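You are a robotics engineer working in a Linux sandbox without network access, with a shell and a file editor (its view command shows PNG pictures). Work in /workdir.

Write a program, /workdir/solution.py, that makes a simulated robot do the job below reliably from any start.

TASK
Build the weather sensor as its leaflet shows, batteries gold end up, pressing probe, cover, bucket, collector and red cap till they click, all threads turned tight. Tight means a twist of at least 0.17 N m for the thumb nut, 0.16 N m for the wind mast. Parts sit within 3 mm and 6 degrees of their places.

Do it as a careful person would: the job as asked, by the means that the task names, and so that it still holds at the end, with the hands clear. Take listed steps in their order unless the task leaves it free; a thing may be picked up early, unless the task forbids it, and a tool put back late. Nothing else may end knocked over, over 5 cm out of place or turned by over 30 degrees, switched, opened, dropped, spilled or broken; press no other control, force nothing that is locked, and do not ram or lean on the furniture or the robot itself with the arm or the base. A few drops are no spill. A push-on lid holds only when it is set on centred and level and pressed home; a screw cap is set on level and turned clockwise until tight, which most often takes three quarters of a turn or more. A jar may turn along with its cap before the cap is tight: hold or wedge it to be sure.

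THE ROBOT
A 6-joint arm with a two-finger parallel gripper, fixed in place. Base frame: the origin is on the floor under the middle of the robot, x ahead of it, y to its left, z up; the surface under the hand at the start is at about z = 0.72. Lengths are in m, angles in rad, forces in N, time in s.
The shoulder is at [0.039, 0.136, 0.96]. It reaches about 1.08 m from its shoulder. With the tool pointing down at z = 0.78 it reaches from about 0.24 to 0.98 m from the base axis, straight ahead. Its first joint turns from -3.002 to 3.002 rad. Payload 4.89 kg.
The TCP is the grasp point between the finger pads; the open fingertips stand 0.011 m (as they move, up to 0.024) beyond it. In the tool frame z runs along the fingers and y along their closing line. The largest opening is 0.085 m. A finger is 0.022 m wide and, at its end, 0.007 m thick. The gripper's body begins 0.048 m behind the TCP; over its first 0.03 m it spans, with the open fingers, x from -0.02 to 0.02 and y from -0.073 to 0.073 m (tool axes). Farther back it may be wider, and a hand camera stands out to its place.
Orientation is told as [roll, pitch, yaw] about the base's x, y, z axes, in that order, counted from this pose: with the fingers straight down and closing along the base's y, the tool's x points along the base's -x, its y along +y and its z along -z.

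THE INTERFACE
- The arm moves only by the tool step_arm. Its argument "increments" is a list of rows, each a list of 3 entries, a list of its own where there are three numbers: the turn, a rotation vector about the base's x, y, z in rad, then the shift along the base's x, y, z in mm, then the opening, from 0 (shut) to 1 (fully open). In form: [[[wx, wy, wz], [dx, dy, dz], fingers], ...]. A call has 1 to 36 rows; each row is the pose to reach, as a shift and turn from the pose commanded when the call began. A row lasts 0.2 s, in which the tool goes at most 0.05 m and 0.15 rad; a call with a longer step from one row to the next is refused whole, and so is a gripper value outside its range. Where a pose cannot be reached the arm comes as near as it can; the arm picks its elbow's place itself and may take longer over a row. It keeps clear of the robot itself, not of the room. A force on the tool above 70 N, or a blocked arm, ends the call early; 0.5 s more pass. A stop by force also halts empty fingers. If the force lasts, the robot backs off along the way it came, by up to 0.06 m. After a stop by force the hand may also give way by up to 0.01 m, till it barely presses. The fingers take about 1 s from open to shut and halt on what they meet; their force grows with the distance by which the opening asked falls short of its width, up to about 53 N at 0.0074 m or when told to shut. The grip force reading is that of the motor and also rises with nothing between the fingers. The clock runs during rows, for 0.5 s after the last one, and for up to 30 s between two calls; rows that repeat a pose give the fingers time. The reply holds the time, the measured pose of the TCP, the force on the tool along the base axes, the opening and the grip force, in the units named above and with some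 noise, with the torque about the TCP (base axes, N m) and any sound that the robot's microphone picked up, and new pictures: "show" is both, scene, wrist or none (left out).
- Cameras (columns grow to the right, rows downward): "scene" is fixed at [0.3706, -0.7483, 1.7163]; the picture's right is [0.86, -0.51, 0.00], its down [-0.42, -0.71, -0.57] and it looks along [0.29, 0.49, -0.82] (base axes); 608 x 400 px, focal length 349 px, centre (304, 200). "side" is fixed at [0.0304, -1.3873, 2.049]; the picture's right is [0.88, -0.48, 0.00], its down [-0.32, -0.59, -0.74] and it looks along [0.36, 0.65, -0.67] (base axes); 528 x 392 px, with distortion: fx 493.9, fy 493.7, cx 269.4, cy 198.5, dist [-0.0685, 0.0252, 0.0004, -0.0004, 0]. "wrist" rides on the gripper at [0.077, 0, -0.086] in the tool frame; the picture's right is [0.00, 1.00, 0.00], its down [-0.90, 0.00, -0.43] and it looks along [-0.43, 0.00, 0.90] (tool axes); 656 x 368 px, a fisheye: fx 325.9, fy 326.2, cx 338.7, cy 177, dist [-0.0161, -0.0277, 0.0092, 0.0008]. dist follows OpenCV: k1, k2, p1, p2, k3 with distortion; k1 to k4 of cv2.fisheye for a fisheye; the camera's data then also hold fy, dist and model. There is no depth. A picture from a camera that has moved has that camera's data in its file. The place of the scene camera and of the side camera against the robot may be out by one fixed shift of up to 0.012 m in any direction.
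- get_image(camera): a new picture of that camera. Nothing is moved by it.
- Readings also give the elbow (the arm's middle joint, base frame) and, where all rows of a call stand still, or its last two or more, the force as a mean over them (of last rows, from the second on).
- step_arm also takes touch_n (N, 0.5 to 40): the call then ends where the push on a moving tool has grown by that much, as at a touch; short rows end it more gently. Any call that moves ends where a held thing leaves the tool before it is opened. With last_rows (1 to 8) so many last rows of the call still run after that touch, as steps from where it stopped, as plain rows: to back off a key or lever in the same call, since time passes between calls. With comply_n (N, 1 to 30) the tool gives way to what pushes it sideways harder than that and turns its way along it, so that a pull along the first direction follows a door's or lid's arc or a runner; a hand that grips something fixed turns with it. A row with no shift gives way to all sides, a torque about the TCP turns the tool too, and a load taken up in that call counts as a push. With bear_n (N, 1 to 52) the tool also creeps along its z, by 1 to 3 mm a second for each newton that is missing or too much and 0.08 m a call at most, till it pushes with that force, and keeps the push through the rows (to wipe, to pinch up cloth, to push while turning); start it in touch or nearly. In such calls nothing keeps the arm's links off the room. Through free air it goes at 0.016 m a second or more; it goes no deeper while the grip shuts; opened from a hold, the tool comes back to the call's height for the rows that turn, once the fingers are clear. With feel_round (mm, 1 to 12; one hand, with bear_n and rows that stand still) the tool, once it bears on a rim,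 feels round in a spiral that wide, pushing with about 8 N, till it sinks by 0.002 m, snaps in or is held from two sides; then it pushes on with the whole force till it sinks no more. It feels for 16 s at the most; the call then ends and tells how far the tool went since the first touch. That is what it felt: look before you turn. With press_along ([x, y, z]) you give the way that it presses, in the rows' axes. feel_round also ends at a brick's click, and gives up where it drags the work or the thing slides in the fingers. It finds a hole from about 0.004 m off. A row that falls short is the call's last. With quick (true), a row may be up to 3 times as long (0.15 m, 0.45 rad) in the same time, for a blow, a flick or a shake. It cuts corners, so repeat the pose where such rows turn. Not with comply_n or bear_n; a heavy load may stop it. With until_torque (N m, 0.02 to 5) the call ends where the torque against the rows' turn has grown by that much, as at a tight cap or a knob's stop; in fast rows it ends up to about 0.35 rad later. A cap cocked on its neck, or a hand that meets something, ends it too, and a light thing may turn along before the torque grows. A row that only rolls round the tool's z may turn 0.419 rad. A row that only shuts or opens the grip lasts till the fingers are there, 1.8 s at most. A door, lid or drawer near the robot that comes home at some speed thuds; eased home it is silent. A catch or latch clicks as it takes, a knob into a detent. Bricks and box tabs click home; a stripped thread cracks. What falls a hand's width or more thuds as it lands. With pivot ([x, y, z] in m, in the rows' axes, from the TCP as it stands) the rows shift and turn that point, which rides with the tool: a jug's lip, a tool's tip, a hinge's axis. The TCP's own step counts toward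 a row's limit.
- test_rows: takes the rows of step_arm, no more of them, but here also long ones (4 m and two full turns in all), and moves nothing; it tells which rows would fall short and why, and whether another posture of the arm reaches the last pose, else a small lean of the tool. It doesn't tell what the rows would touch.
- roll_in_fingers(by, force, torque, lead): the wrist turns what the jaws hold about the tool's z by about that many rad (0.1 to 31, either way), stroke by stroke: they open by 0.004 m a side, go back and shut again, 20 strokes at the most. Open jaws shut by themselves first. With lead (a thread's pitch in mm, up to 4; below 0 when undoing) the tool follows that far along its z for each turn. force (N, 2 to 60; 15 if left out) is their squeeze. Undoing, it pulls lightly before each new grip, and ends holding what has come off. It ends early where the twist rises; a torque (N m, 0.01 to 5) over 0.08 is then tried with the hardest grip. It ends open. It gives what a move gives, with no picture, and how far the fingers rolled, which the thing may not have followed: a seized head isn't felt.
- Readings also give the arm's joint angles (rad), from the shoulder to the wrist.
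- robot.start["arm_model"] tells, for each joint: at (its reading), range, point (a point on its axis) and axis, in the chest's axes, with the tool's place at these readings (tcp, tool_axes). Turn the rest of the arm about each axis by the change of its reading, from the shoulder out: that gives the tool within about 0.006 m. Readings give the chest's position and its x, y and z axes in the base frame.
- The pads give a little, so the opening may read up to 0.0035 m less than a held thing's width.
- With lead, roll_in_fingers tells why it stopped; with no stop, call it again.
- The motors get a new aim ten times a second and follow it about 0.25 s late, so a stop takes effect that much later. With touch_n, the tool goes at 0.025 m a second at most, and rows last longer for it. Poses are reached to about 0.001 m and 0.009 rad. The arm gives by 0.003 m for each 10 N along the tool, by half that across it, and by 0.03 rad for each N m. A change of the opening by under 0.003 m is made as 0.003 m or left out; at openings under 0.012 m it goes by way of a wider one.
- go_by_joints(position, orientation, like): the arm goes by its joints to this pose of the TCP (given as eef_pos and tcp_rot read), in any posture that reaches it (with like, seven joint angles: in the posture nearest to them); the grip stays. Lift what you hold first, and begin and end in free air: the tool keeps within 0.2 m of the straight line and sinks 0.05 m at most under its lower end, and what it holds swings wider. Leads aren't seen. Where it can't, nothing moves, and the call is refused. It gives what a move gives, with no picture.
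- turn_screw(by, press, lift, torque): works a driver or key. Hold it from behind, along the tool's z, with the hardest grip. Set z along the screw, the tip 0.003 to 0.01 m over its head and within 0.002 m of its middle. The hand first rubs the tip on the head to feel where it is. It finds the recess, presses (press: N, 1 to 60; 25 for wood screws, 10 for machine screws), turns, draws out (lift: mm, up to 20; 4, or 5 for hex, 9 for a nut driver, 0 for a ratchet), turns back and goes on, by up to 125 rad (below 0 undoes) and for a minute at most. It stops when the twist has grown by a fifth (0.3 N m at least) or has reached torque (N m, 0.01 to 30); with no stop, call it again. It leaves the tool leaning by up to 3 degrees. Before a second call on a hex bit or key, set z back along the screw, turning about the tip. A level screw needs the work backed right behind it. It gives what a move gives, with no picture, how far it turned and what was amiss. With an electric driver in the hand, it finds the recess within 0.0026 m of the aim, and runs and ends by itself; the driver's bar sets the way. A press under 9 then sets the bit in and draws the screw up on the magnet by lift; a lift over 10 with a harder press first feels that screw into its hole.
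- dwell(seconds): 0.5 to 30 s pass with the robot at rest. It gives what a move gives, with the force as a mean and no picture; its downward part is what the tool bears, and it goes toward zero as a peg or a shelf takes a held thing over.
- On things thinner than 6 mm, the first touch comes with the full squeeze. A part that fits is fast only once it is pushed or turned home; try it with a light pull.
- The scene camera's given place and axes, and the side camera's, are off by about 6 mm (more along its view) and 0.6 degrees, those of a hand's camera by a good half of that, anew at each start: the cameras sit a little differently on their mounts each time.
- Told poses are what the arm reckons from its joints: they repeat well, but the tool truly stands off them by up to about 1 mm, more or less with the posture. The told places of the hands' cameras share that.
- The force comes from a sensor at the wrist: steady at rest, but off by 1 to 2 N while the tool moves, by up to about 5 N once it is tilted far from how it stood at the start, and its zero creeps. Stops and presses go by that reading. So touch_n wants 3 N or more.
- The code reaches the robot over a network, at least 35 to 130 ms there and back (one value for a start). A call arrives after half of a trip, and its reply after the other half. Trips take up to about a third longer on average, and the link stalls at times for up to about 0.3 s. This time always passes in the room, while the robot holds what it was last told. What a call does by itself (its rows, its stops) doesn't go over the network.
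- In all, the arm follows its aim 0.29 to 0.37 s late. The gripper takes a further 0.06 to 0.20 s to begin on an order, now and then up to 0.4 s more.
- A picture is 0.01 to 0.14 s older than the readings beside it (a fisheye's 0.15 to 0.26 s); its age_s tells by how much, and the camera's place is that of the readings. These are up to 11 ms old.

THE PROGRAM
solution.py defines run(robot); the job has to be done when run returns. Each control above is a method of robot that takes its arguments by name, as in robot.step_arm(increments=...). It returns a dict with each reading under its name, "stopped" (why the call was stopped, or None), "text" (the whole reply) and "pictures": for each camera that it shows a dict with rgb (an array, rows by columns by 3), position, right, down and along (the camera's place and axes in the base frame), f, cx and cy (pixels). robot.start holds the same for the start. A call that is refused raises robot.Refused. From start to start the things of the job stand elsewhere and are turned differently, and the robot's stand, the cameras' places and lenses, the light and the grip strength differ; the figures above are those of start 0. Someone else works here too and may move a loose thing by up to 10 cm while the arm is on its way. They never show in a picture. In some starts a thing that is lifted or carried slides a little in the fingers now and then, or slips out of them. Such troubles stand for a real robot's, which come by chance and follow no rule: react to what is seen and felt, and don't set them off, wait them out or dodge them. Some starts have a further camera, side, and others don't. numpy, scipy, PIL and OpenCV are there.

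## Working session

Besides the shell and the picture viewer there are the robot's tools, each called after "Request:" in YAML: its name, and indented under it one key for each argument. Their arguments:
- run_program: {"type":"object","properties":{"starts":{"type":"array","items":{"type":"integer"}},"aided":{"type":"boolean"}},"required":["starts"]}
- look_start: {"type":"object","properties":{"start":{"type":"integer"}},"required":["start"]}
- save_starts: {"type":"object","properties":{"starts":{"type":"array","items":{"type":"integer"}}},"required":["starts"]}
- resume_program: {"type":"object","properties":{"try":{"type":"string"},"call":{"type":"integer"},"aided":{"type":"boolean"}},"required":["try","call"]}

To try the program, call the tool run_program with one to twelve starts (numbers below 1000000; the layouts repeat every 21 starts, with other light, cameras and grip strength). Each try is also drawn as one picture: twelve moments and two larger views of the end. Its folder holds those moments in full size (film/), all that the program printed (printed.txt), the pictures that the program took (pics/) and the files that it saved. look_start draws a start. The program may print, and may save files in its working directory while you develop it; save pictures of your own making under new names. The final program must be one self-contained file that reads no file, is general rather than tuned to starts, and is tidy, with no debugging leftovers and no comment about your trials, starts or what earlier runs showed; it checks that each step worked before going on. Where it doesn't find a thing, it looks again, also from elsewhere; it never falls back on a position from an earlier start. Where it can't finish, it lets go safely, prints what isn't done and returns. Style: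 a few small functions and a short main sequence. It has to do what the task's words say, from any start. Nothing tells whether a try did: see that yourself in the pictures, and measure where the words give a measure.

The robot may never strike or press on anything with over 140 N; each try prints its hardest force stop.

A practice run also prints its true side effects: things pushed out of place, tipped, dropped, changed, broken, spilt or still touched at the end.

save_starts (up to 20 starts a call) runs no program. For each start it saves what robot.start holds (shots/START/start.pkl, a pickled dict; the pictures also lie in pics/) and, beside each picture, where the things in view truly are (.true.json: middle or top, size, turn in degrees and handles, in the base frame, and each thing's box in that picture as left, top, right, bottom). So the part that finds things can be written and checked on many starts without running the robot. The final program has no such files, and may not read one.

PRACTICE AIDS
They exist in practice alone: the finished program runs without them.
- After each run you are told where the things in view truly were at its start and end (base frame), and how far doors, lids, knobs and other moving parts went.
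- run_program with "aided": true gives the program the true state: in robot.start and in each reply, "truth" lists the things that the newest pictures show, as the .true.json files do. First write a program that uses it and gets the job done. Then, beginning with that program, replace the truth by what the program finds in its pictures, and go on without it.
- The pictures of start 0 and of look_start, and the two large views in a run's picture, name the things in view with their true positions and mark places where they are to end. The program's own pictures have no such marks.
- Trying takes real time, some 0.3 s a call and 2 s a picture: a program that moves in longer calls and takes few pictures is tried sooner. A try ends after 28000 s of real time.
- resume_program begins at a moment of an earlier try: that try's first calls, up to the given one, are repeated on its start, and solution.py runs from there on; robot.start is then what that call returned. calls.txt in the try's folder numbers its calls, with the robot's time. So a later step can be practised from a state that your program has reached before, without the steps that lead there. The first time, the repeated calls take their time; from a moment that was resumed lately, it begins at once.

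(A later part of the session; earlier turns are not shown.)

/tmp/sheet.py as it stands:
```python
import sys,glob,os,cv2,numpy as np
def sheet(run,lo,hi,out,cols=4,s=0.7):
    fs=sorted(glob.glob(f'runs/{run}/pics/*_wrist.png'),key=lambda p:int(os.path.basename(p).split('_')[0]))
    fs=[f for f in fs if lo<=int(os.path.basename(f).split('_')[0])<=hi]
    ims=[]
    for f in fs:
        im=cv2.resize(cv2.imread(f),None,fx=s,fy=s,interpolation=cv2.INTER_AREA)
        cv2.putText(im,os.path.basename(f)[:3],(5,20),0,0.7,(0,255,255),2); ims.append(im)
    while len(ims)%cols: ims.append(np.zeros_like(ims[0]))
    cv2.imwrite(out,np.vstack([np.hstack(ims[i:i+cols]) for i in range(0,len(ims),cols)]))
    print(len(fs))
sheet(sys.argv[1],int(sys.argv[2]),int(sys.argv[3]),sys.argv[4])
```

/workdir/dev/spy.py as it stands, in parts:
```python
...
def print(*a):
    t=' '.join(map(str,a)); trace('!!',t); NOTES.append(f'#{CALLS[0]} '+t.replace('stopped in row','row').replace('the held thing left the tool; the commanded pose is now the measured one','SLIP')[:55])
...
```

View /workdir/v/a.png

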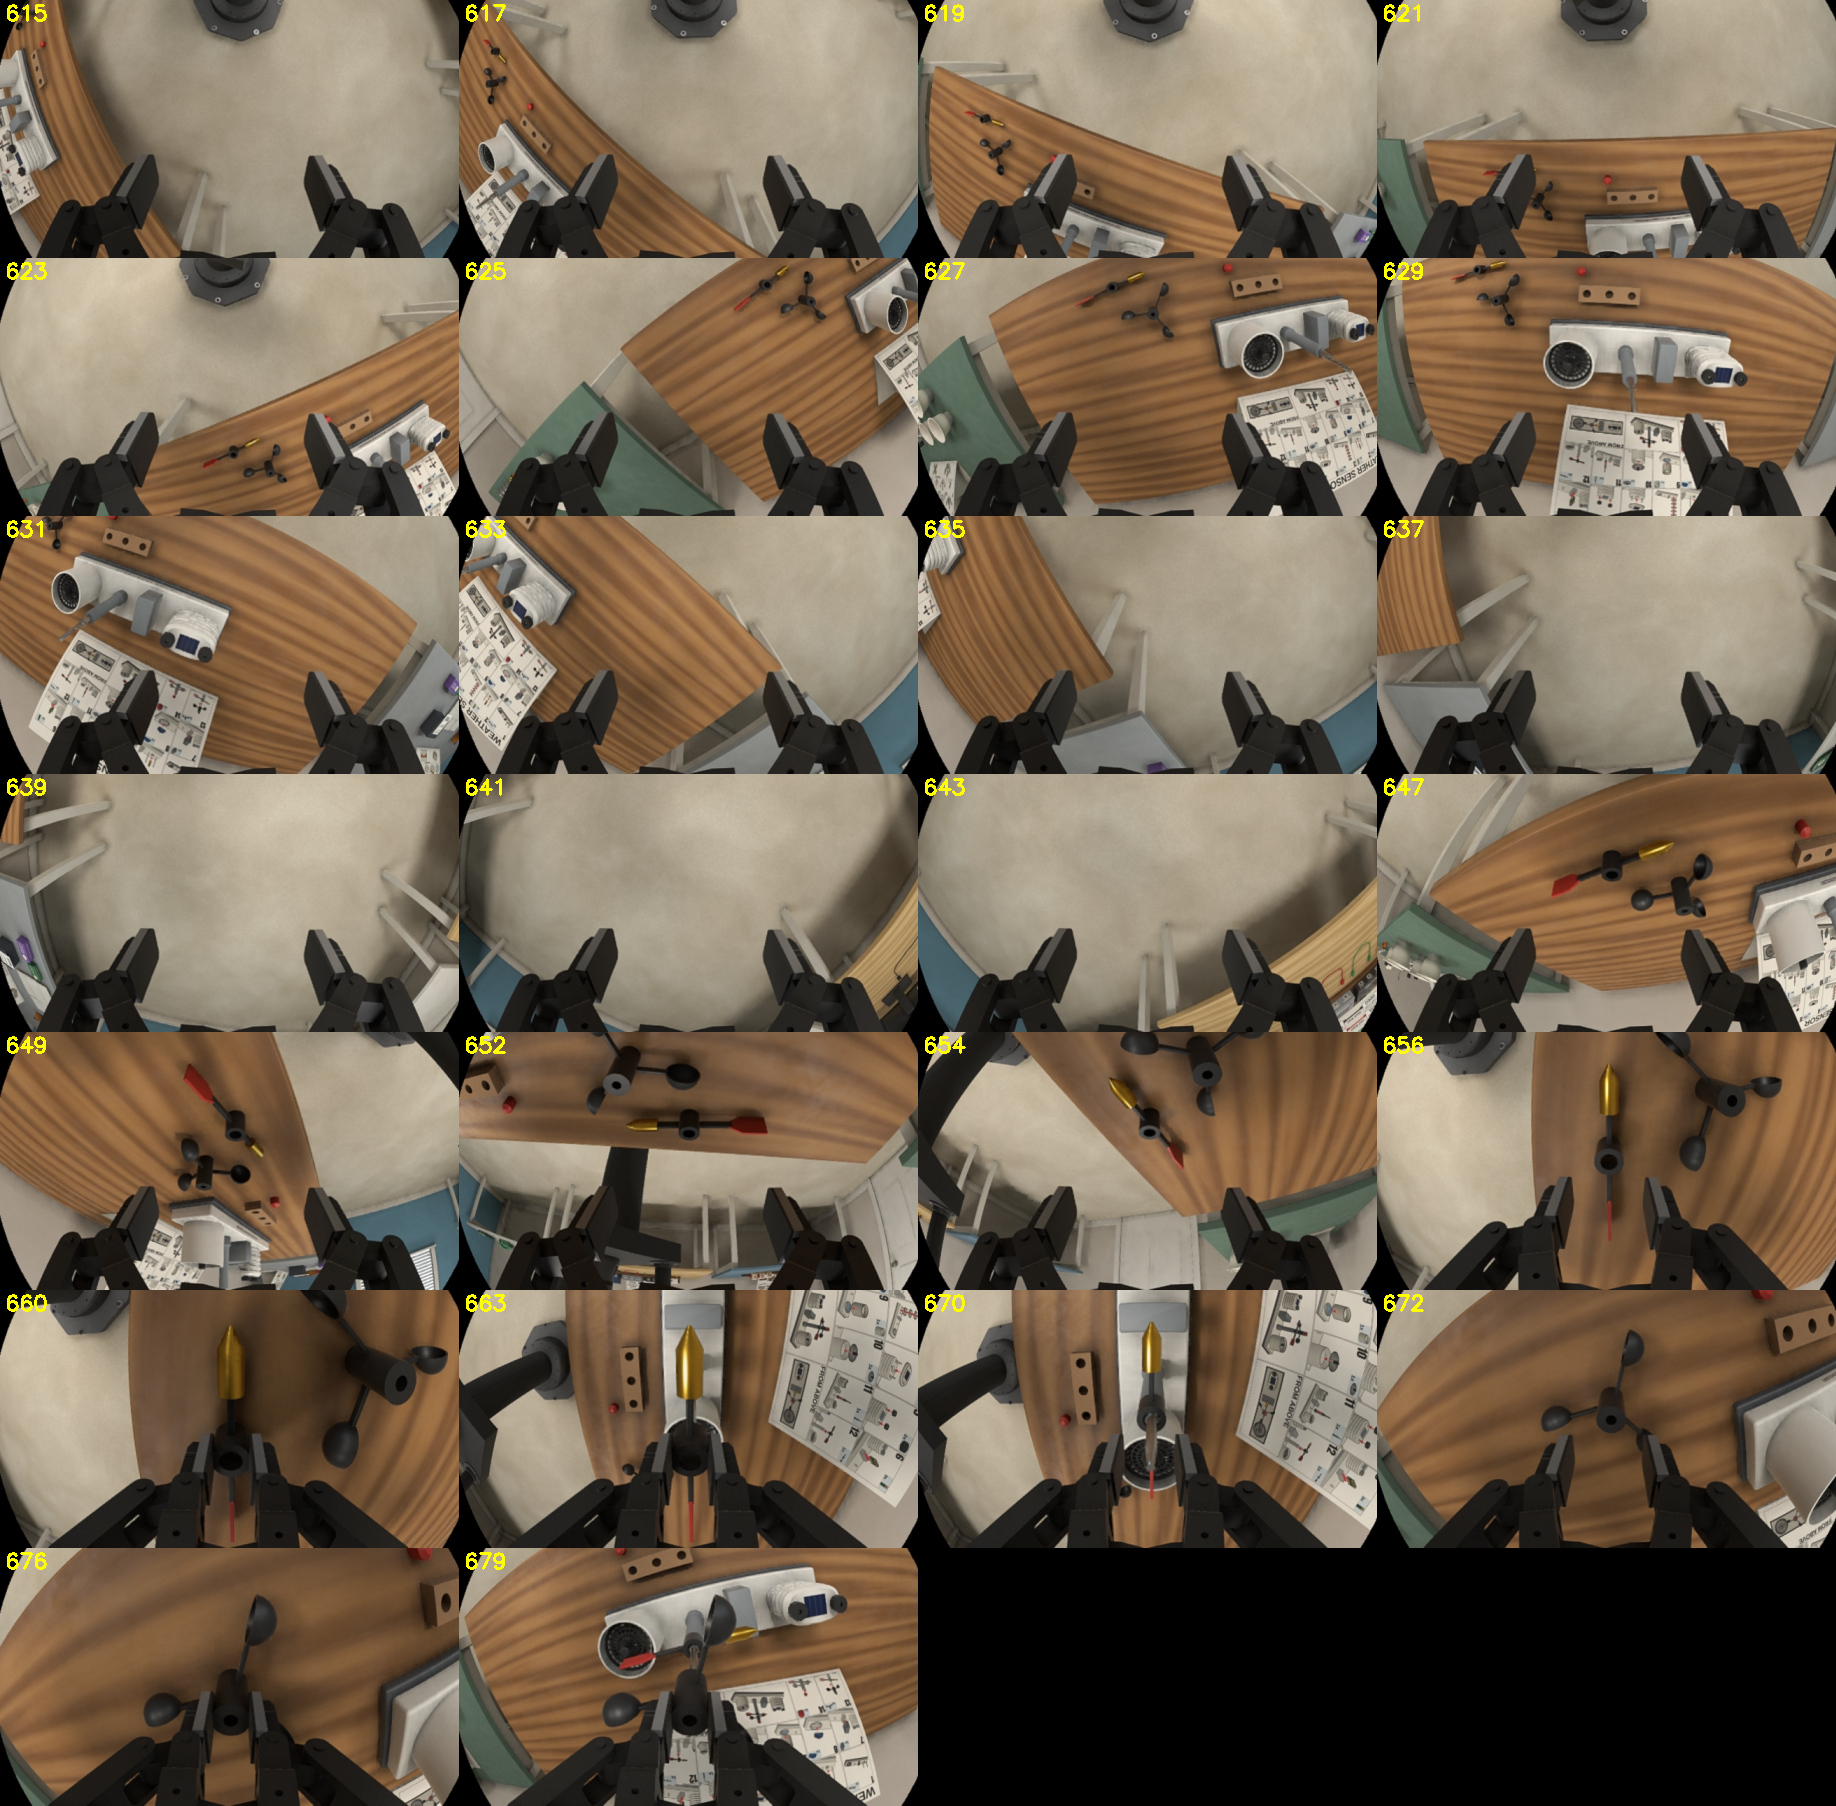

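View /workdir/v/b.png

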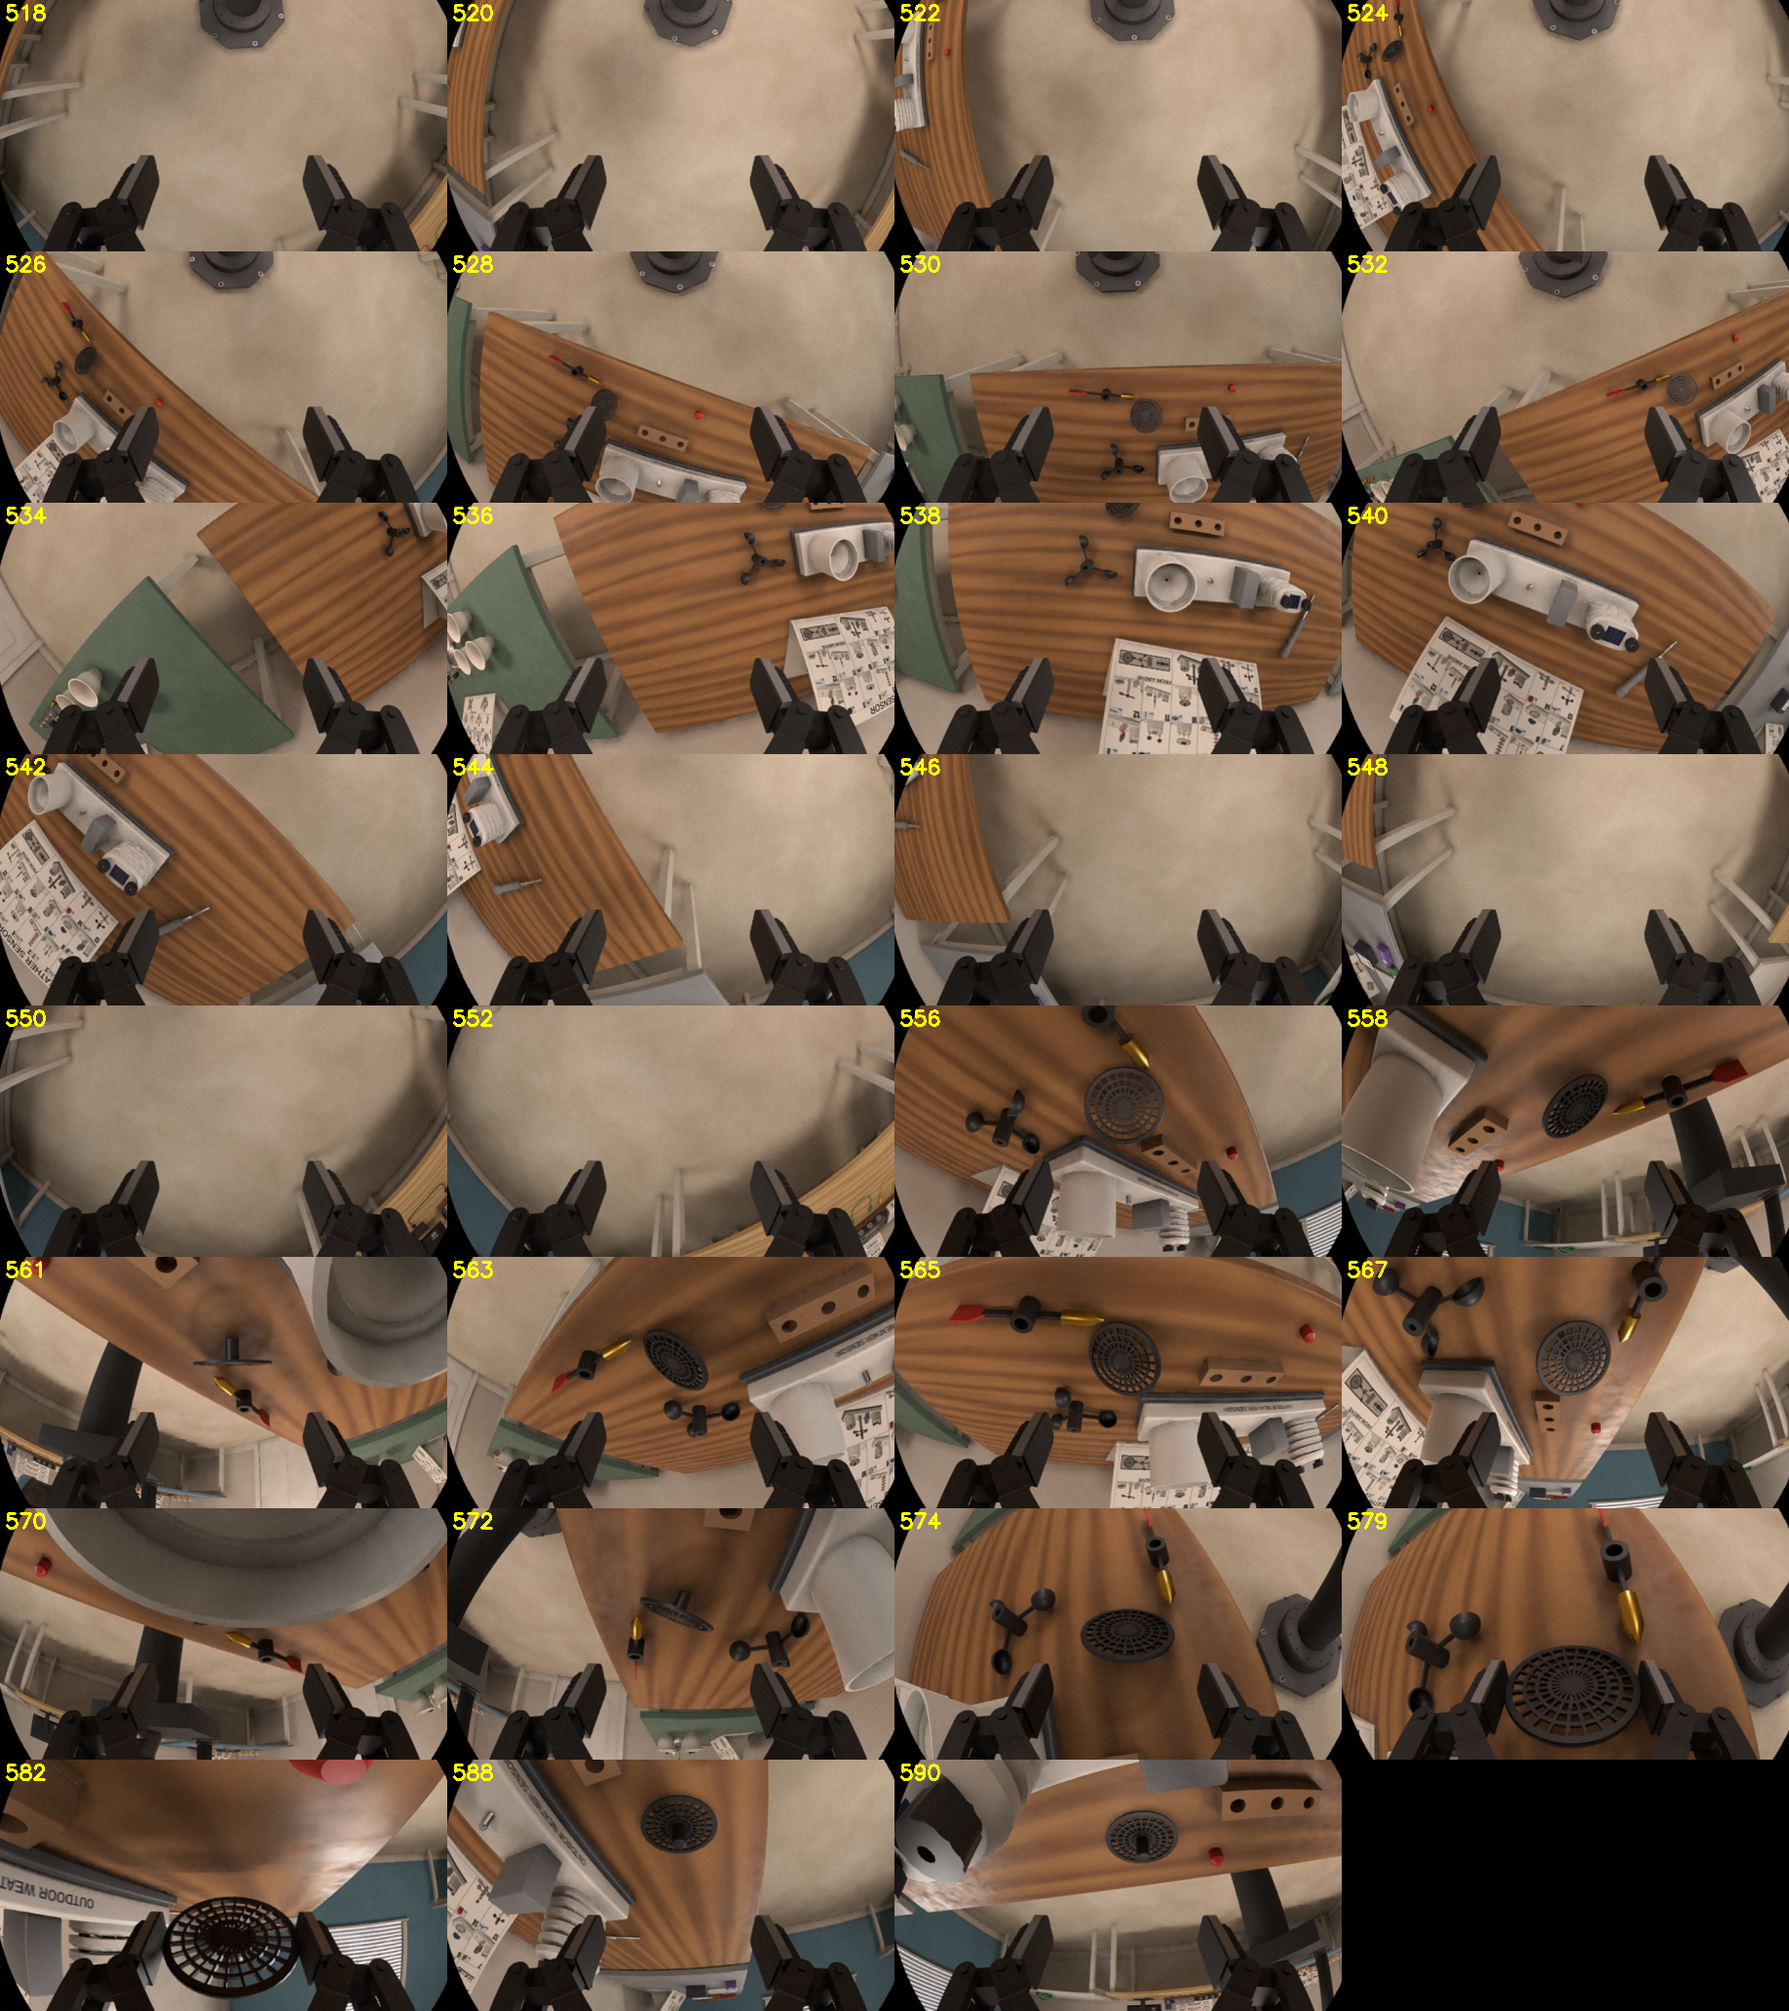

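```bash
cd /workdir && python /tmp/sheet.py 029_start178 50 190 v/a.png; python - <<'E'
import cv2
im=cv2.imread('/workdir/v/a.png'); print(im.shape)
E
ls runs/029_start178/pics | grep wrist.png | tr '\n' ' ' | cut -c1-1500
```

```text
44
(2838, 1836, 3)
000_wrist.png 003_wrist.png 006_wrist.png 008_wrist.png 011_wrist.png 013_wrist.png 016_wrist.png 018_wrist.png 021_wrist.png 024_wrist.png 026_wrist.png 029_wrist.png 031_wrist.png 034_wrist.png 036_wrist.png 039_wrist.png 041_wrist.png 044_wrist.png 047_wrist.png 049_wrist.png 052_wrist.png 055_wrist.png 057_wrist.png 060_wrist.png 062_wrist.png 065_wrist.png 068_wrist.png 070_wrist.png 073_wrist.png 075_wrist.png 078_wrist.png 082_wrist.png 085_wrist.png 089_wrist.png 093_wrist.png 100_wrist.png 102_wrist.png 106_wrist.png 108_wrist.png 111_wrist.png 115_wrist.png 120_wrist.png 125_wrist.png 133_wrist.png 135_wrist.png 137_wrist.png 139_wrist.png 141_wrist.png 144_wrist.png 146_wrist.png 148_wrist.png 150_wrist.png 152_wrist.png 155_wrist.png 157_wrist.png 159_wrist.png 161_wrist.png 163_wrist.png 166_wrist.png 168_wrist.png 170_wrist.png 173_wrist.png 177_wrist.png 181_wrist.png 193_wrist.png 195_wrist.png 197_wrist.png 201_wrist.png 203_wrist.png 205_wrist.png 209_wrist.png 213_wrist.png 224_wrist.png 227_wrist.png 231_wrist.png 234_wrist.png 241_wrist.png 243_wrist.png 247_wrist.png 250_wrist.png 257_wrist.png 259_wrist.png 262_wrist.png 264_wrist.png 267_wrist.png 271_wrist.png 274_wrist.png 282_wrist.png 284_wrist.png 291_wrist.png 293_wrist.png 297_wrist.png 299_wrist.png 301_wrist.png 305_wrist.png 308_wrist.png 315_wrist.png 317_wrist.png 320_wrist.png 322_wrist.png 324_wrist.png 329_wrist.png 332_wrist.png 342_wrist.png 344_wrist.png 349_wrist.png 352_wrist.png 35
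```

```bash
cd /workdir && sed -n 1130,1460p solution.py
```

```text
            yield spot


def rests_from(part, grasp):
    """The part turned in the ways that it can be set down from a grasp.

    A part that cannot lie on its side is turned over by setting it on its edge, past the point of balance.
    """
    back, jaws = (part.pose[:3, :3].T @ grasp.tool[:3, axis] * sign for axis, sign in ((2, -1), (1, 1)))
    ups = [up for up in stable_ups(part.kind) if angle_between(up, back) < 59 * DEG and abs(up @ jaws) < 0.13]
    if not any(up[2] > -0.5 for up in ups) and angle_between(Z, back) < 130 * DEG:
        ups += [carry(turn(unit(np.cross(back, Z)) * lean * DEG), back) for lean in (62, 57, 52)]
    return [part.at(plumb(part.pose[:3, :3] @ up) @ part.pose) for up in ups]


def set_downs(cell, attitude, relative, grasp, obstacles, spots):
    """A part as it could be set down at the spots by a tool that is posed relative to it."""
    start = joints_for(grasp.tool)
    turned = [attitude.at(turn(yaw * DEG * Z) @ attitude.pose) for yaw in range(0, 360, 20)]
    for spot in spots:
        options = [laid(body, spot, cell.level) for body in turned]
        reached = [(placed, joints) for placed in options if (joints := joints_for(placed.pose @ relative)) is not None]
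        for placed, _ in sorted(reached, key=lambda option: length(option[1] - start)):
            tool = placed.pose @ relative
            ways = (tool, raised(tool, 0.03), backed(tool, standoff(placed, tool)))
            if (clearance([placed], obstacles) > 0.015 and cell.is_on_table(placed)
                    and all(room_at(cell, way, grasp.opening, obstacles) > 6 * MM for way in ways)):
                yield placed


def is_handy(cell, obstacles, ways, part):
    """Whether a part that rests like this can be mounted, or else be turned further towards upright."""
    tilt = angle_between(part.pose[:3, 2], Z) / DEG
    if tilt < 5:
        return any(mounting_grasps(cell, part, obstacles, ways))
    return tilt < 78 or any(grasps(cell, part, obstacles, 46 if tilt < 100 else 129))


def regrasp_plan(cell, part, suits):
    """A grasp, and a place that suits to set the part down, as upright as can be; or None."""
    def tilt_left(option):
        return round(angle_between(option[1].pose[:3, 2], Z) / (10 * DEG))

    obstacles = cell.others(part)
    spots = list(roomy_spots(cell, part, obstacles))
    options = [(grasp, attitude) for grasp in grasps(cell, part, obstacles) for attitude in rests_from(part, grasp)]
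    for _, group in groupby(sorted(options, key=tilt_left), key=tilt_left):
        for grasp, attitude in islice(group, 8):
            relative = inverse(part.pose) @ grasp.tool
            for placed in islice(set_downs(cell, attitude, relative, grasp, obstacles, spots), 40):
                if suits(placed):
                    return grasp, placed
    return None


def drag_plan(cell, part, obstacles):
    """A pose for the shut fingertips on top of a part, and a shift that brings the part into reach; or None."""
    top = np.r_[part.core.mean(0)[:2], part.core[1, 2]]
    tools = [fingertips_on(top, heading, lean) for lean in (30, 20, 36, 42, 50, 58, 10)
             for heading in sorted(range(-90, 91, 10), key=abs)]
    tools = [tool for tool in tools
             if all(room_at(cell, backed(tool, back), 0, obstacles, part) > 4 * MM for back in (0, 0.06))]
    if not tools:
        return None
    inward, tight = unit((SHOULDER - top) * (1, 1, 0)), min(clearance([part], obstacles), 4 * MM) - 0.5 * MM
    for distance, bearing in product((0.04, 0.07, 0.11, 0.16), sorted(range(-150, 181, 30), key=abs)):
        moves = [shift(share * distance * carry(turn(bearing * DEG * Z), inward)) for share in np.linspace(0.1, 1, 10)]
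        end = part.at(moves[-1] @ part.pose)
        if (cell.is_on_table(end) and clearance([end], obstacles) > 0.01
                and all(clearance([part.at(move @ part.pose)], obstacles) > tight for move in moves)
                and all(any(grasps(cell, at_rest(cell, end.at(nudge(end.pose, np.r_[0, 0, 0, yaw * DEG * Z]))),
                                   obstacles)) for yaw in (-10, 10))):
            for tool in tools:
                if all(room_at(cell, move @ tool, 0, obstacles) > 4 * MM for move in moves):
                    return tool, moves[-1]
    return None


def clearing_plan(cell, part):
    """Another part that bars the way to this one, with a grasp and a better place for it; or None."""
    def is_aside(placed):
        return clearance([placed], [part, other, *robot], 0.06) >= 0.06

    for other in sorted(cell.loose, key=lambda body: length(body.middle - part.middle)):
        if other is not part and other.kind in HOLDS:
            rest = [body for body in cell.others(part) if body is not other]
            if access := next(grasps(cell, part, rest), None) or drag_plan(cell, part, rest):
                robot = sum(robot_at(joints_for(access[0]), FULL_OPENING), [])
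                if plan := regrasp_plan(cell, other, is_aside):
                    return other, *plan
    return None


def facing(target, distance, heading, lean):
    """The tool pointed at a target: heading degrees off the way from the robot, leaning that way."""
    bearing = np.arctan2(*(target - SHOULDER)[1::-1]) + heading * DEG
    return backed(shift(target) @ turn(bearing * Z) @ turn(-lean * DEG * Y) @ DOWN, distance)


def fingertips_on(point, heading, lean):
    """The tool with the lower edge of its shut fingertips on a point."""
    return facing(point, tip(0), heading, lean) @ shift(-11 * MM * X)


# ---------------------------------------------------------------- looking around

OVERHEAD = 0.38
# Kinds that look alike are searched together, so that the better match wins at each place.
SEARCH_ORDER = [group.split('/') for group in
                'leaflet collector plate/roof mast cover rotor guard vane bucket probe nut cap battery block'.split()]


def run_through(cell, poses, **options):
    stop = cell.arm.follow(poses, **options)
    if stop:
        raise Trouble(stop)


def travel(cell, goal, width=None):
    """Goes to a pose through free air."""
    if width is not None:
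        cell.arm.asked = width
    if joints_for(goal) is None:
        raise Trouble('a place is out of reach')
    run_through(cell, cell.held and low_route(cell, goal) or route(cell, goal))


def look(cell):
    cell.arm.follow([cell.arm.aim], show='wrist')
    return View(cell.arm.reading, cell.arm.pose)


def tour(cell, stations):
    """Pictures from those tool poses that the open hand can get to."""
    for tool in stations:
        if room_at(cell, tool, FULL_OPENING, cell.things) > 0.015:
            with suppress(Trouble):
                travel(cell, tool, FULL_OPENING)
                yield look(cell)


def overview(cell):
    """Pictures of the whole table from high above, from other places each time."""
    skew, cell.rounds = 9 * np.sin(2.0 * cell.rounds), cell.rounds + 1
    arcs = ((0.43, 14, np.linspace(77, -77, 8)), (0.70, 0, np.linspace(-90, 90, 10)))
    centre = shift(*SHOULDER[:2], cell.level + OVERHEAD)
    return list(tour(cell, [centre @ turn((bearing + skew) * DEG * Z) @ shift(radius * X) @ turn(lean * DEG * Y) @ DOWN
                            for radius, lean, bearings in arcs for bearing in bearings]))


def find_bracket(cell, survey, mounting=0 * MOUNTING):
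    """Finds the bracket, with all that is mounted on it."""
    model, mount = thing('bracket'), View.mount
    if cell.built:
        back = inverse(cell.bracket.pose)
        model = Body('bracket', [Piece(piece.colour, carry(back, corners) / MM) for body in cell.built
                                 for piece, corners in zip(body.pieces, body.corners)], np.eye(4))
    matches = survey.matches([model], 1, []) + [survey.verify(model.at(old.pose), []) for old in cell.built[:1]]
    for _, lead in sorted(matches, key=merit_of, reverse=True):
        bracket, share = fit(lead, survey.views, [], mounting=mounting)
        if share + survey.agreement(bracket, []) > 1.15:
            cell.built = cell.built or [model]
            return cell.move_bracket(bracket.pose)
        View.mount = mount
    raise Trouble('the bracket is not to be seen')


def calibrate(cell, views):
    """Finds the bracket, and measures on it how the camera sits on the hand and how high the table is."""
    survey = Survey(views, cell.level)
    find_bracket(cell, survey, MOUNTING)
    cell.loose = [body for _, body in survey.matches([thing('leaflet')], 1, cell.built)[:1]]
    ends = carry(cell.bracket.pose, np.array([(-0.12, 0, 0.04), (0.12, 0, 0.04)]))
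    sides = ((-100, 0), (0, 0), (0, 35), (90, 35), (100, 0))
    views = views + list(tour(cell, [facing(end, 0.17, heading * way, lean)
                                     for end, way in zip(ends, (1, -1)) for heading, lean in sides]))
    bracket, _ = fit(cell.bracket, views, cell.loose, ON_TABLE + np.r_[3 * MM * Z, 0, 0, 0], mounting=MOUNTING)
    cell.move_bracket(bracket.pose)
    cell.level, cell.edge = bracket.pose[2, 3], survey.edge


def take_stock(cell, survey, kinds):
    """Finds the loose things of the given kinds. Clear matches come first, as they explain others away."""
    cell.loose, missing = [], list(kinds)
    for needed, group in product((CLEAR, LIKELY), SEARCH_ORDER):
        models, count = [thing(kind) for kind in group if kind in missing], sum(map(missing.count, group))
        for merit, body in survey.matches(models, count, cell.built + cell.loose) if count else ():
            if merit > needed and body.kind in missing:
                missing.remove(body.kind)
                cell.loose.append(body)


def close_views(cell, part):
    """Pictures of a part from up to four sides; of a lying part, two of them face its ends."""
    heading = (np.arctan2(*part.pose[1::-1, 2]) - np.arctan2(*(part.middle - SHOULDER)[1::-1])) / DEG
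    heading *= abs(part.pose[2, 2]) < 0.8
    distance = 0.08 + 0.5 * np.ptp(part.points, axis=0).max()
    return [view for side in range(0, 360, 90) for view in islice(tour(cell, [
        facing(part.middle, distance, heading + side + aside, lean)
        for lean, aside in product((30, 10, 45, -10, 58), (0, 30, -30, 55, -55))]), 1)]


def either_way(part):
    """The part, and the part with its two ends swapped if it can lie like that."""
    yield part
    lying = abs(part.pose[2, 2]) < 0.8 and part.kind not in END_MARKS
    if lying or UPSIDE_DOWN in RESTS.get(part.kind, []):
        axis, middle = Z if lying else part.pose[:3, 0], part.core.mean(0)
        swapped = part.at(shift(middle) @ turn(np.pi * axis) @ shift(-middle) @ part.pose)
        yield laid(swapped, swapped.middle[:2], part.points[:, 2].min())


def inspect(cell, part):
    """Looks closely at a part and settles how it lies; returns it."""
    views, others = close_views(cell, part), cell.others(part)
    survey = Survey(views, cell.level, cell.edge)

    def best_of(matches):
        return max(matches, key=lambda match: match[0] + end_mark(views, match[1], others))

    leads = [part] + [body for _, body in survey.matches([thing(part.kind)], 1, others, part.middle)[:1]]
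    merit, seen = best_of(survey.verify(way, others) for lead in leads for way in either_way(lead))
    if merit < CLEAR or clearance([seen], others) < 8 * MM:
        tilted_merit, tilted = survey.propped(thing(part.kind), (part if merit < LIKELY else seen).middle, others)
        if tilted_merit > max(merit + 0.2, 0.6):
            merit, seen = best_of(survey.settle(way, others, PROPPED) for way in either_way(tilted))
    if merit < LIKELY:
        raise Trouble(f'the {part.kind} is not where it was')
    cell.replace(part, seen)
    return seen


def seek(cell, kind, spots):
    """Looks closely for a missing part around one spot after the other, and once more where it shows."""
    for spot in spots:
        with suppress(Trouble):
            return inspect(cell, inspect(cell, laid(thing(kind), spot[:2], cell.level)))


# ---------------------------------------------------------------- handling parts

def is_holding(cell):
    return cell.held is not None and -4 * MM < cell.arm.width - cell.grasp.hold.width * MM < 3 * MM


def check_grip(cell):
    if not is_holding(cell):
        raise Trouble(f'the {cell.held.kind} is not properly in the fingers')


def measure_held(cell, view):
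    """Measures how the part sits in the fingers now. It is taken to have slid only where that clearly shows."""
    check_grip(cell)
    part = cell.held.at(view.tool @ cell.held.pose)
    kept, kept_share = fit(part, [view], cell.things, 0.1 * IN_FINGERS, view.tool, reaches=(2, 2))
    options = [(max(kept_share, 0.23), kept)]
    for sag, doubt in ((0, 0.12), (4, 0.32), (8, 0.32), (12, 0.32)):
        slid, share = fit(part.at(raised(part.pose, -sag * MM)), [view], cell.things, IN_FINGERS, view.tool)
        options.append((share - doubt, slid))
    _, part = max(options, key=merit_of)
    cell.held = part.at(inverse(view.tool) @ part.pose)
    return part


def approach(cell, part, tool, opening):
    """Goes near a part and looks at it once more; returns the part and the tool pose, both corrected."""
    travel(cell, backed(tool, standoff(part, tool)), opening)
    seen, share = fit(part, [look(cell)], cell.others(part))
    if share < FAINT:
        raise Trouble(f'the {part.kind} is not where it was')
    cell.replace(part, seen)
    return seen, seen.pose @ inverse(part.pose) @ tool


def close_in(cell, part, tool, near, far):
    """Feels for a part from near to far. If the tool falls short of its pose, that pose counts as barred."""
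    arm = cell.arm
    arm.line(near, 0.02)
    stop = arm.line(far, 4 * MM, touch_n=5)
    if stop in HINDRANCES or gap(arm.pose, tool)[:3] @ unit(gap(near, far)[:3]) > 4 * MM:
        cell.barred.append(tool)
        raise Trouble(f'the fingers cannot get at the {part.kind}')


def seize(cell, part, grasp):
    arm = cell.arm
    part, tool = approach(cell, part, grasp.tool, grasp.opening)
    close_in(cell, part, tool, backed(tool, 0.025), tool)
    arm.grip(0)
    cell.replace(part)
    view = look(cell)
    part, _ = fit(part, [view], cell.things, 0.15 * ON_TABLE, reaches=(6, 4, 2, 2))
    cell.held, cell.grasp, cell.source = part.at(inverse(view.tool) @ part.pose), grasp, None
    if not is_holding(cell):
        cell.barred.append(tool)
    check_grip(cell)


def pick(cell, part, grasp):
    seize(cell, part, grasp)
    cell.source = cell.held.at(cell.arm.pose @ cell.held.pose)
    lifts = [backed(cell.arm.aim, 0.022)] + [raised(cell.arm.aim, height) for height in np.arange(0.02, 0.2, 0.02)]
    clear = (tool for tool in lifts if clearance([cell.held.at(tool @ cell.held.pose)], cell.things) > 0)
    run_through(cell, paced([cell.arm.aim, next(clear, lifts[0])], 0.012))


def release(cell, part, opening):
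    """Lets go of a part that stands, and backs off."""
    arm = cell.arm
    arm.grip(opening)
    cell.held = None
    arm.line(backed(arm.aim, standoff(part, arm.aim)), 0.02)


def set_down(cell, placed):
    arm = cell.arm
    travel(cell, raised(placed.pose, 0.018) @ inverse(cell.held.pose))
    measure_held(cell, look(cell))
    tool = placed.pose @ inverse(cell.held.pose)
    run_through(cell, paced([arm.aim, raised(tool, 8 * MM)], 0.01))
    arm.line(raised(tool, -4 * MM), 2 * MM, touch_n=3)
    check_grip(cell)
    release(cell, placed, cell.grasp.opening)
    cell.loose.append(placed)
    return placed


def relocate(cell, part, grasp, placed):
    """Moves a part to another place on the table; returns it as it is seen there."""
    pick(cell, part, grasp)
    return inspect(cell, set_down(cell, placed))
```

```bash
cd /workdir && sed -n 1460,1766p solution.py
```

```text
    return inspect(cell, set_down(cell, placed))


def drag(cell, part, tool, move):
    """Presses lightly on top of a part and slides it over the table."""
    arm = cell.arm
    part, tool = approach(cell, part, tool, 0.04)
    arm.grip(0)
    close_in(cell, part, tool, raised(tool, 8 * MM), raised(tool, -0.012))
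    arm.follow([arm.aim] * 3 + paced([arm.aim, move @ arm.aim], 5 * MM), bear_n=9, press_along=[0, 0, -1])
    arm.note(arm.reading)
    moved = part.at(shift(gap(tool, arm.aim)[:3] * (1, 1, 0)) @ part.pose)
    cell.replace(part, moved)
    arm.line(backed(raised(arm.aim, 0.015), 0.05), 0.02)
    return moved


def fetch(cell, seated):
    """Gets a part into the fingers so that it can be mounted; returns its turn on the seat."""
    ways = mounting_ways(cell, seated)
    parts = [body for body in cell.loose if body.kind == seated.kind]
    if not parts:
        raise Trouble(f'no {seated.kind} is to be seen')
    part = min(parts, key=lambda body: (clearance([body], cell.built) > 3 * MM,
                                        not any(mounting_grasps(cell, body, cell.others(body), ways)),
                                        length(body.middle - seated.middle)))
    if not part.upright:
        part = inspect(cell, part)
    for _ in range(14):
        for grasp, twist in mounting_grasps(cell, part, cell.others(part), ways):
            pick(cell, part, grasp)
            return twist
        if plan := regrasp_plan(cell, part, partial(is_handy, cell, cell.others(part), ways)):
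            part = relocate(cell, part, *plan)
        elif plan := drag_plan(cell, part, cell.others(part)):
            part = inspect(cell, drag(cell, part, *plan))
        elif plan := clearing_plan(cell, part):
            relocate(cell, *plan)
        else:
            break
    raise Trouble(f'the {part.kind} cannot be taken')


# ---------------------------------------------------------------- mounting

class Step(NamedTuple):
    """A part, its place on the bracket, and the height of what it goes over or into (mm)."""
    kind: str
    place: tuple
    mouth: float
    yaw: float = 0.0
    clicks: bool = False
    spins: bool = False  # It turns freely on its seat.
    feels: bool = False  # It catches so close to its seat that it always has to feel its way in.
    thread: tuple = ()   # The pitch in mm and the torque to reach in N m.
    proud: float = 5.0   # How high it may stand above its seat before it is fastened.
    drop: float = 0.0    # The height from which it is left to slide down by itself.

    @property
    def rise(self):
        return (self.mouth - self.place[2]) * MM

    def seat(self, cell):
        return cell.bracket.pose @ shift(np.array(self.place) * MM) @ turn(self.yaw * DEG * Z)


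TRIES = 6
STEPS = [
    Step('probe', (-135, 0, 40), 49, clicks=True, feels=True, proud=8),
    Step('plate', (-135, 0, 40), 142, proud=8, drop=5),
    *[Step('plate', (-135, 0, z), 142) for z in (55, 70, 85, 100)],
    Step('roof', (-135, 0, 115), 142),
    *[Step('nut', (x, 0, 129), 142, thread=(1.0, 0.25), proud=10) for x in (-169, -101)],
    *[Step('battery', (-35, y, 40), 66) for y in (0, -21, 21)],
    Step('cover', (-35, 0, 40), 90, yaw=90, clicks=True),
    Step('bucket', (135, 0, 40), 49, clicks=True),
    Step('collector', (135, 0, 40), 68, clicks=True),
    Step('guard', (135, 0, 107.4), 126),
    Step('mast', (37, 0, 40), 57, thread=(1.5, 0.22), proud=10),
    Step('vane', (37, 0, 171), 249, spins=True),
    Step('rotor', (37, 0, 197.8), 249, spins=True),
    Step('cap', (37, 0, 245.2), 249, clicks=True, proud=3),
]


def line_up(cell, pose):
    """Brings the held part to a pose, more exactly than one move does."""
    arm = cell.arm
    run_through(cell, paced([arm.aim, pose @ inverse(cell.held.pose)], 0.01), touch_n=8)
    for _ in range(6):
        miss = gap(arm.pose @ cell.held.pose, pose)
        if length(miss[:2]) < 0.3 * MM and abs(miss[3:]).max() < 0.4 * DEG:
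            return
        aim = nudge(arm.aim, miss * (0.6, 0.6, 0, 0.4, 0.4, 0.4))
        run_through(cell, [shift(2 * MM, 2 * MM, 2 * MM) @ aim, aim])


def look_on_seat(cell, step):
    """The best match, as (merit, body), for a part that is on its seat or caught above it."""
    seat = step.seat(cell)
    survey = Survey(close_views(cell, thing(step.kind, seat)), cell.level, cell.edge)
    heights = np.arange(0, step.rise + 8 * MM, 9 * MM)
    yaws = range(0, PERIODS[step.kind], 30) if step.spins else [0]
    return max((survey.settle(thing(step.kind, raised(seat, height) @ turn(yaw * DEG * Z)), cell.things, CAUGHT)
                for height, yaw in product(heights, yaws)), key=merit_of)


def height_over(cell, seat):
    return (cell.arm.pose @ cell.held.pose)[2, 3] - seat[2, 3]


def slide_home(cell, step, seat):
    """Lowers the held part and feels for the way where it catches; tells whether it got to its seat."""
    arm, home = cell.arm, step.proud * MM
    for _ in range(3):
        depth = height_over(cell, seat) - (step.drop or -5) * MM
        arm.line(raised(arm.aim, -depth), 4 * MM, touch_n=5)
        check_grip(cell)
        caught = height_over(cell, seat)
        if caught > home or step.feels:
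            arm.follow([arm.aim] * 3, bear_n=8, feel_round=3)
            arm.note(arm.reading)
        if height_over(cell, seat) <= home or height_over(cell, seat) > caught - 1.5 * MM:
            break
    return height_over(cell, seat) <= home


def draw_out(cell, step):
    height = step.rise + 0.015 - height_over(cell, step.seat(cell))
    run_through(cell, paced([cell.arm.aim, raised(cell.arm.aim, height)], 0.01))


def insert(cell, step, twist):
    """Measures the held part and the bracket in one picture, and puts the part on its seat."""
    for _ in range(4):
        travel(cell, raised(step.seat(cell) @ twist, step.rise + 0.02) @ inverse(cell.held.pose))
        view = look(cell)
        part = measure_held(cell, view)
        bracket, share = fit(cell.bracket, [view], [*cell.others(cell.bracket), part], reaches=(5, 3, 2, 2))
        if share < FAINT:
            raise Trouble('the bracket is not where it was')
        cell.move_bracket(bracket.pose)
        seat = step.seat(cell) @ twist
        line_up(cell, raised(seat, step.rise + 3 * MM))
        if slide_home(cell, step, seat):
            return thing(step.kind, seat)
        draw_out(cell, step)
    raise Trouble(f'the {step.kind} does not go on')


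def press(arm, *forces):
    """Presses harder and harder till a click is heard."""
    for force in forces:
        if not arm.clicked:
            arm.follow([arm.aim] * 8, bear_n=force)
            arm.note(arm.reading)


def press_with_fingertips(cell, part):
    """Presses on the top of a part, with the fingers spread if it is one that is held by its rim."""
    arm, width = cell.arm, max(0, 2 * abs(cell.grasp.hold.out) - 7) * MM
    top = np.r_[part.pose[:2, 3], part.points[:, 2].max() + tip(width)]
    tool = shift(top) @ turn(np.arctan2(-arm.aim[0, 1], arm.aim[1, 1]) * Z) @ DOWN
    arm.line(raised(tool, 0.02), width=width)
    arm.grip(width)
    arm.line(raised(tool, -5 * MM), 4 * MM, touch_n=5)
    press(arm, 25, 40, 52)
    arm.line(raised(tool, 0.04), 0.02)


def tighten(cell, part, lead, torque):
    """Turns a part on its thread till it is tight."""
    arm = cell.arm
    for _ in range(6):
        text = arm.note(arm.robot.roll_in_fingers(by=31, force=15, torque=torque, lead=lead))
        arm.asked = arm.width
        if 'rose to the torque' in text:
            return
    raise Trouble(f'the {part.kind} does not get tight')


def confirm(cell, step, part):
    """Checks by eye that a part sits on its seat; where one picture leaves doubt, from several sides."""
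    def sits(merit, seen):
        return merit > 0.4 and seen.pose[2, 3] < part.pose[2, 3] + 3.5 * MM

    seen, share = fit(part, [look(cell)], cell.things, CAUGHT, reaches=(6, 4, 2, 2))
    if not sits(share, seen) and not sits(*look_on_seat(cell, step)):
        raise Trouble(f'the {step.kind} is not on its seat')


def fasten(cell, step, part):
    """Screws or presses home the part that the fingers hold on its seat, and lets go of it."""
    arm = cell.arm
    if step.thread:
        tighten(cell, part, *step.thread)
    elif step.clicks and not cell.grasp.hold.out:
        press(arm, 25, 40)
    release(cell, part, snug(cell.grasp))
    if step.clicks and not arm.clicked:
        press_with_fingertips(cell, part)
        if not arm.clicked:
            raise Trouble(f'the {step.kind} does not click')
    confirm(cell, step, part)


def resume(cell, step, part):
    """Finishes with a part that was left on its seat or above it."""
    seat = step.seat(cell)
    twist = turn(gap(seat, part.pose)[5] * Z * step.spins)
    seated = thing(step.kind, seat @ twist)
    if step.thread or step.clicks or part.pose[2, 3] > seat[2, 3] + 5 * MM:
        part = part.at(raised(seated.pose, part.pose[2, 3] - seat[2, 3]))
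        grasp = mounting_ways(cell, part)[0]
        cell.loose.append(part)
        seize(cell, part, grasp._replace(opening=snug(grasp)))
        if not slide_home(cell, step, seat):
            draw_out(cell, step)
            insert(cell, step, twist)
        fasten(cell, step, seated)
    return seated


def mount(cell, step):
    twist = fetch(cell, thing(step.kind, step.seat(cell)))
    cell.arm.clicked = False
    part = insert(cell, step, twist)
    fasten(cell, step, part)
    return part


def let_go(cell):
    """Frees the hand after a mishap. A part still held goes back to its place, or else straight down."""
    arm = cell.arm
    if is_holding(cell) and cell.source:
        with suppress(Trouble):
            set_down(cell, cell.source)
    if is_holding(cell):
        arm.line(raised(arm.aim, cell.level - arm.aim[2, 3]), 5 * MM, touch_n=4)
    if cell.held:
        arm.grip(snug(cell.grasp))
        cell.held = None
    away = backed(arm.aim, 0.05)
    arm.line(away if room_at(cell, away, arm.width, [STAND]) > 0.01 else raised(arm.aim, 0.04), 0.02)


def get_bearings(cell, steps):
    """Finds the bracket and the parts that are yet to be mounted. Those that have moved get a closer look."""
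    views = overview(cell)
    if cell.edge is None:
        calibrate(cell, views)
        survey = Survey(views, cell.level, cell.edge)
    else:
        survey = Survey(views, cell.level, cell.edge)
        find_bracket(cell, survey)
    before = cell.loose
    take_stock(cell, survey, ['leaflet', 'block', *[step.kind for step in steps]])
    for part in cell.loose if cell.rounds > 1 else ():
        if part.kind in HOLDS and not any(old.kind == part.kind and length(old.middle - part.middle) < 5 * MM
                                          for old in before):
            try:
                inspect(cell, part)
            except Trouble:
                cell.replace(part)
    return survey


def recover(cell, steps):
    """Looks for everything anew after a mishap, and does the first of the steps."""
    step, mishap = steps[0], cell.arm.aim[:3, 3]
    survey = get_bearings(cell, steps)
    if sum(body.kind == step.kind for body in cell.loose) < sum(other.kind == step.kind for other in steps):
        merit, part = look_on_seat(cell, step)
        if merit > 0.5:
            return resume(cell, step, part)
        hints = [body.middle for _, body in survey.matches([thing(step.kind)], 1, cell.things)[:2]]
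        seek(cell, step.kind, [mishap, *hints, *carry(cell.bracket.pose, np.outer((-0.13, 0, 0.13), X))])
    return mount(cell, step)


def complete(cell, steps):
    """Does the first of the steps, and tries again if that goes wrong; returns the mounted part."""
    cell.barred = []
    for attempt in range(TRIES):
        try:
            if not cell.built:
                get_bearings(cell, steps)
            return recover(cell, steps) if attempt else mount(cell, steps[0])
        except Exception as trouble:
            print(f'{steps[0].kind}: {trouble}')
            let_go(cell)
    raise Trouble('giving up')


def run(robot):
    cell, steps = Cell(robot), list(STEPS)
    home = raised(cell.arm.aim, cell.level + OVERHEAD - cell.arm.aim[2, 3])
    cell.arm.line(home)
    with suppress(Trouble):
        while steps:
            part = complete(cell, steps)
            cell.built.append(part)
            steps.pop(0)
    with suppress(Trouble):
        travel(cell, home, FULL_OPENING)
    if steps:
        print('Not done:', ', '.join(step.kind for step in steps))
```

```bash
cd /workdir && python /tmp/sheet.py 029_start178 73 139 v/a.png; cmp solution.py runs/029_start178/solution.py && echo same
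```

```text
19
same
```

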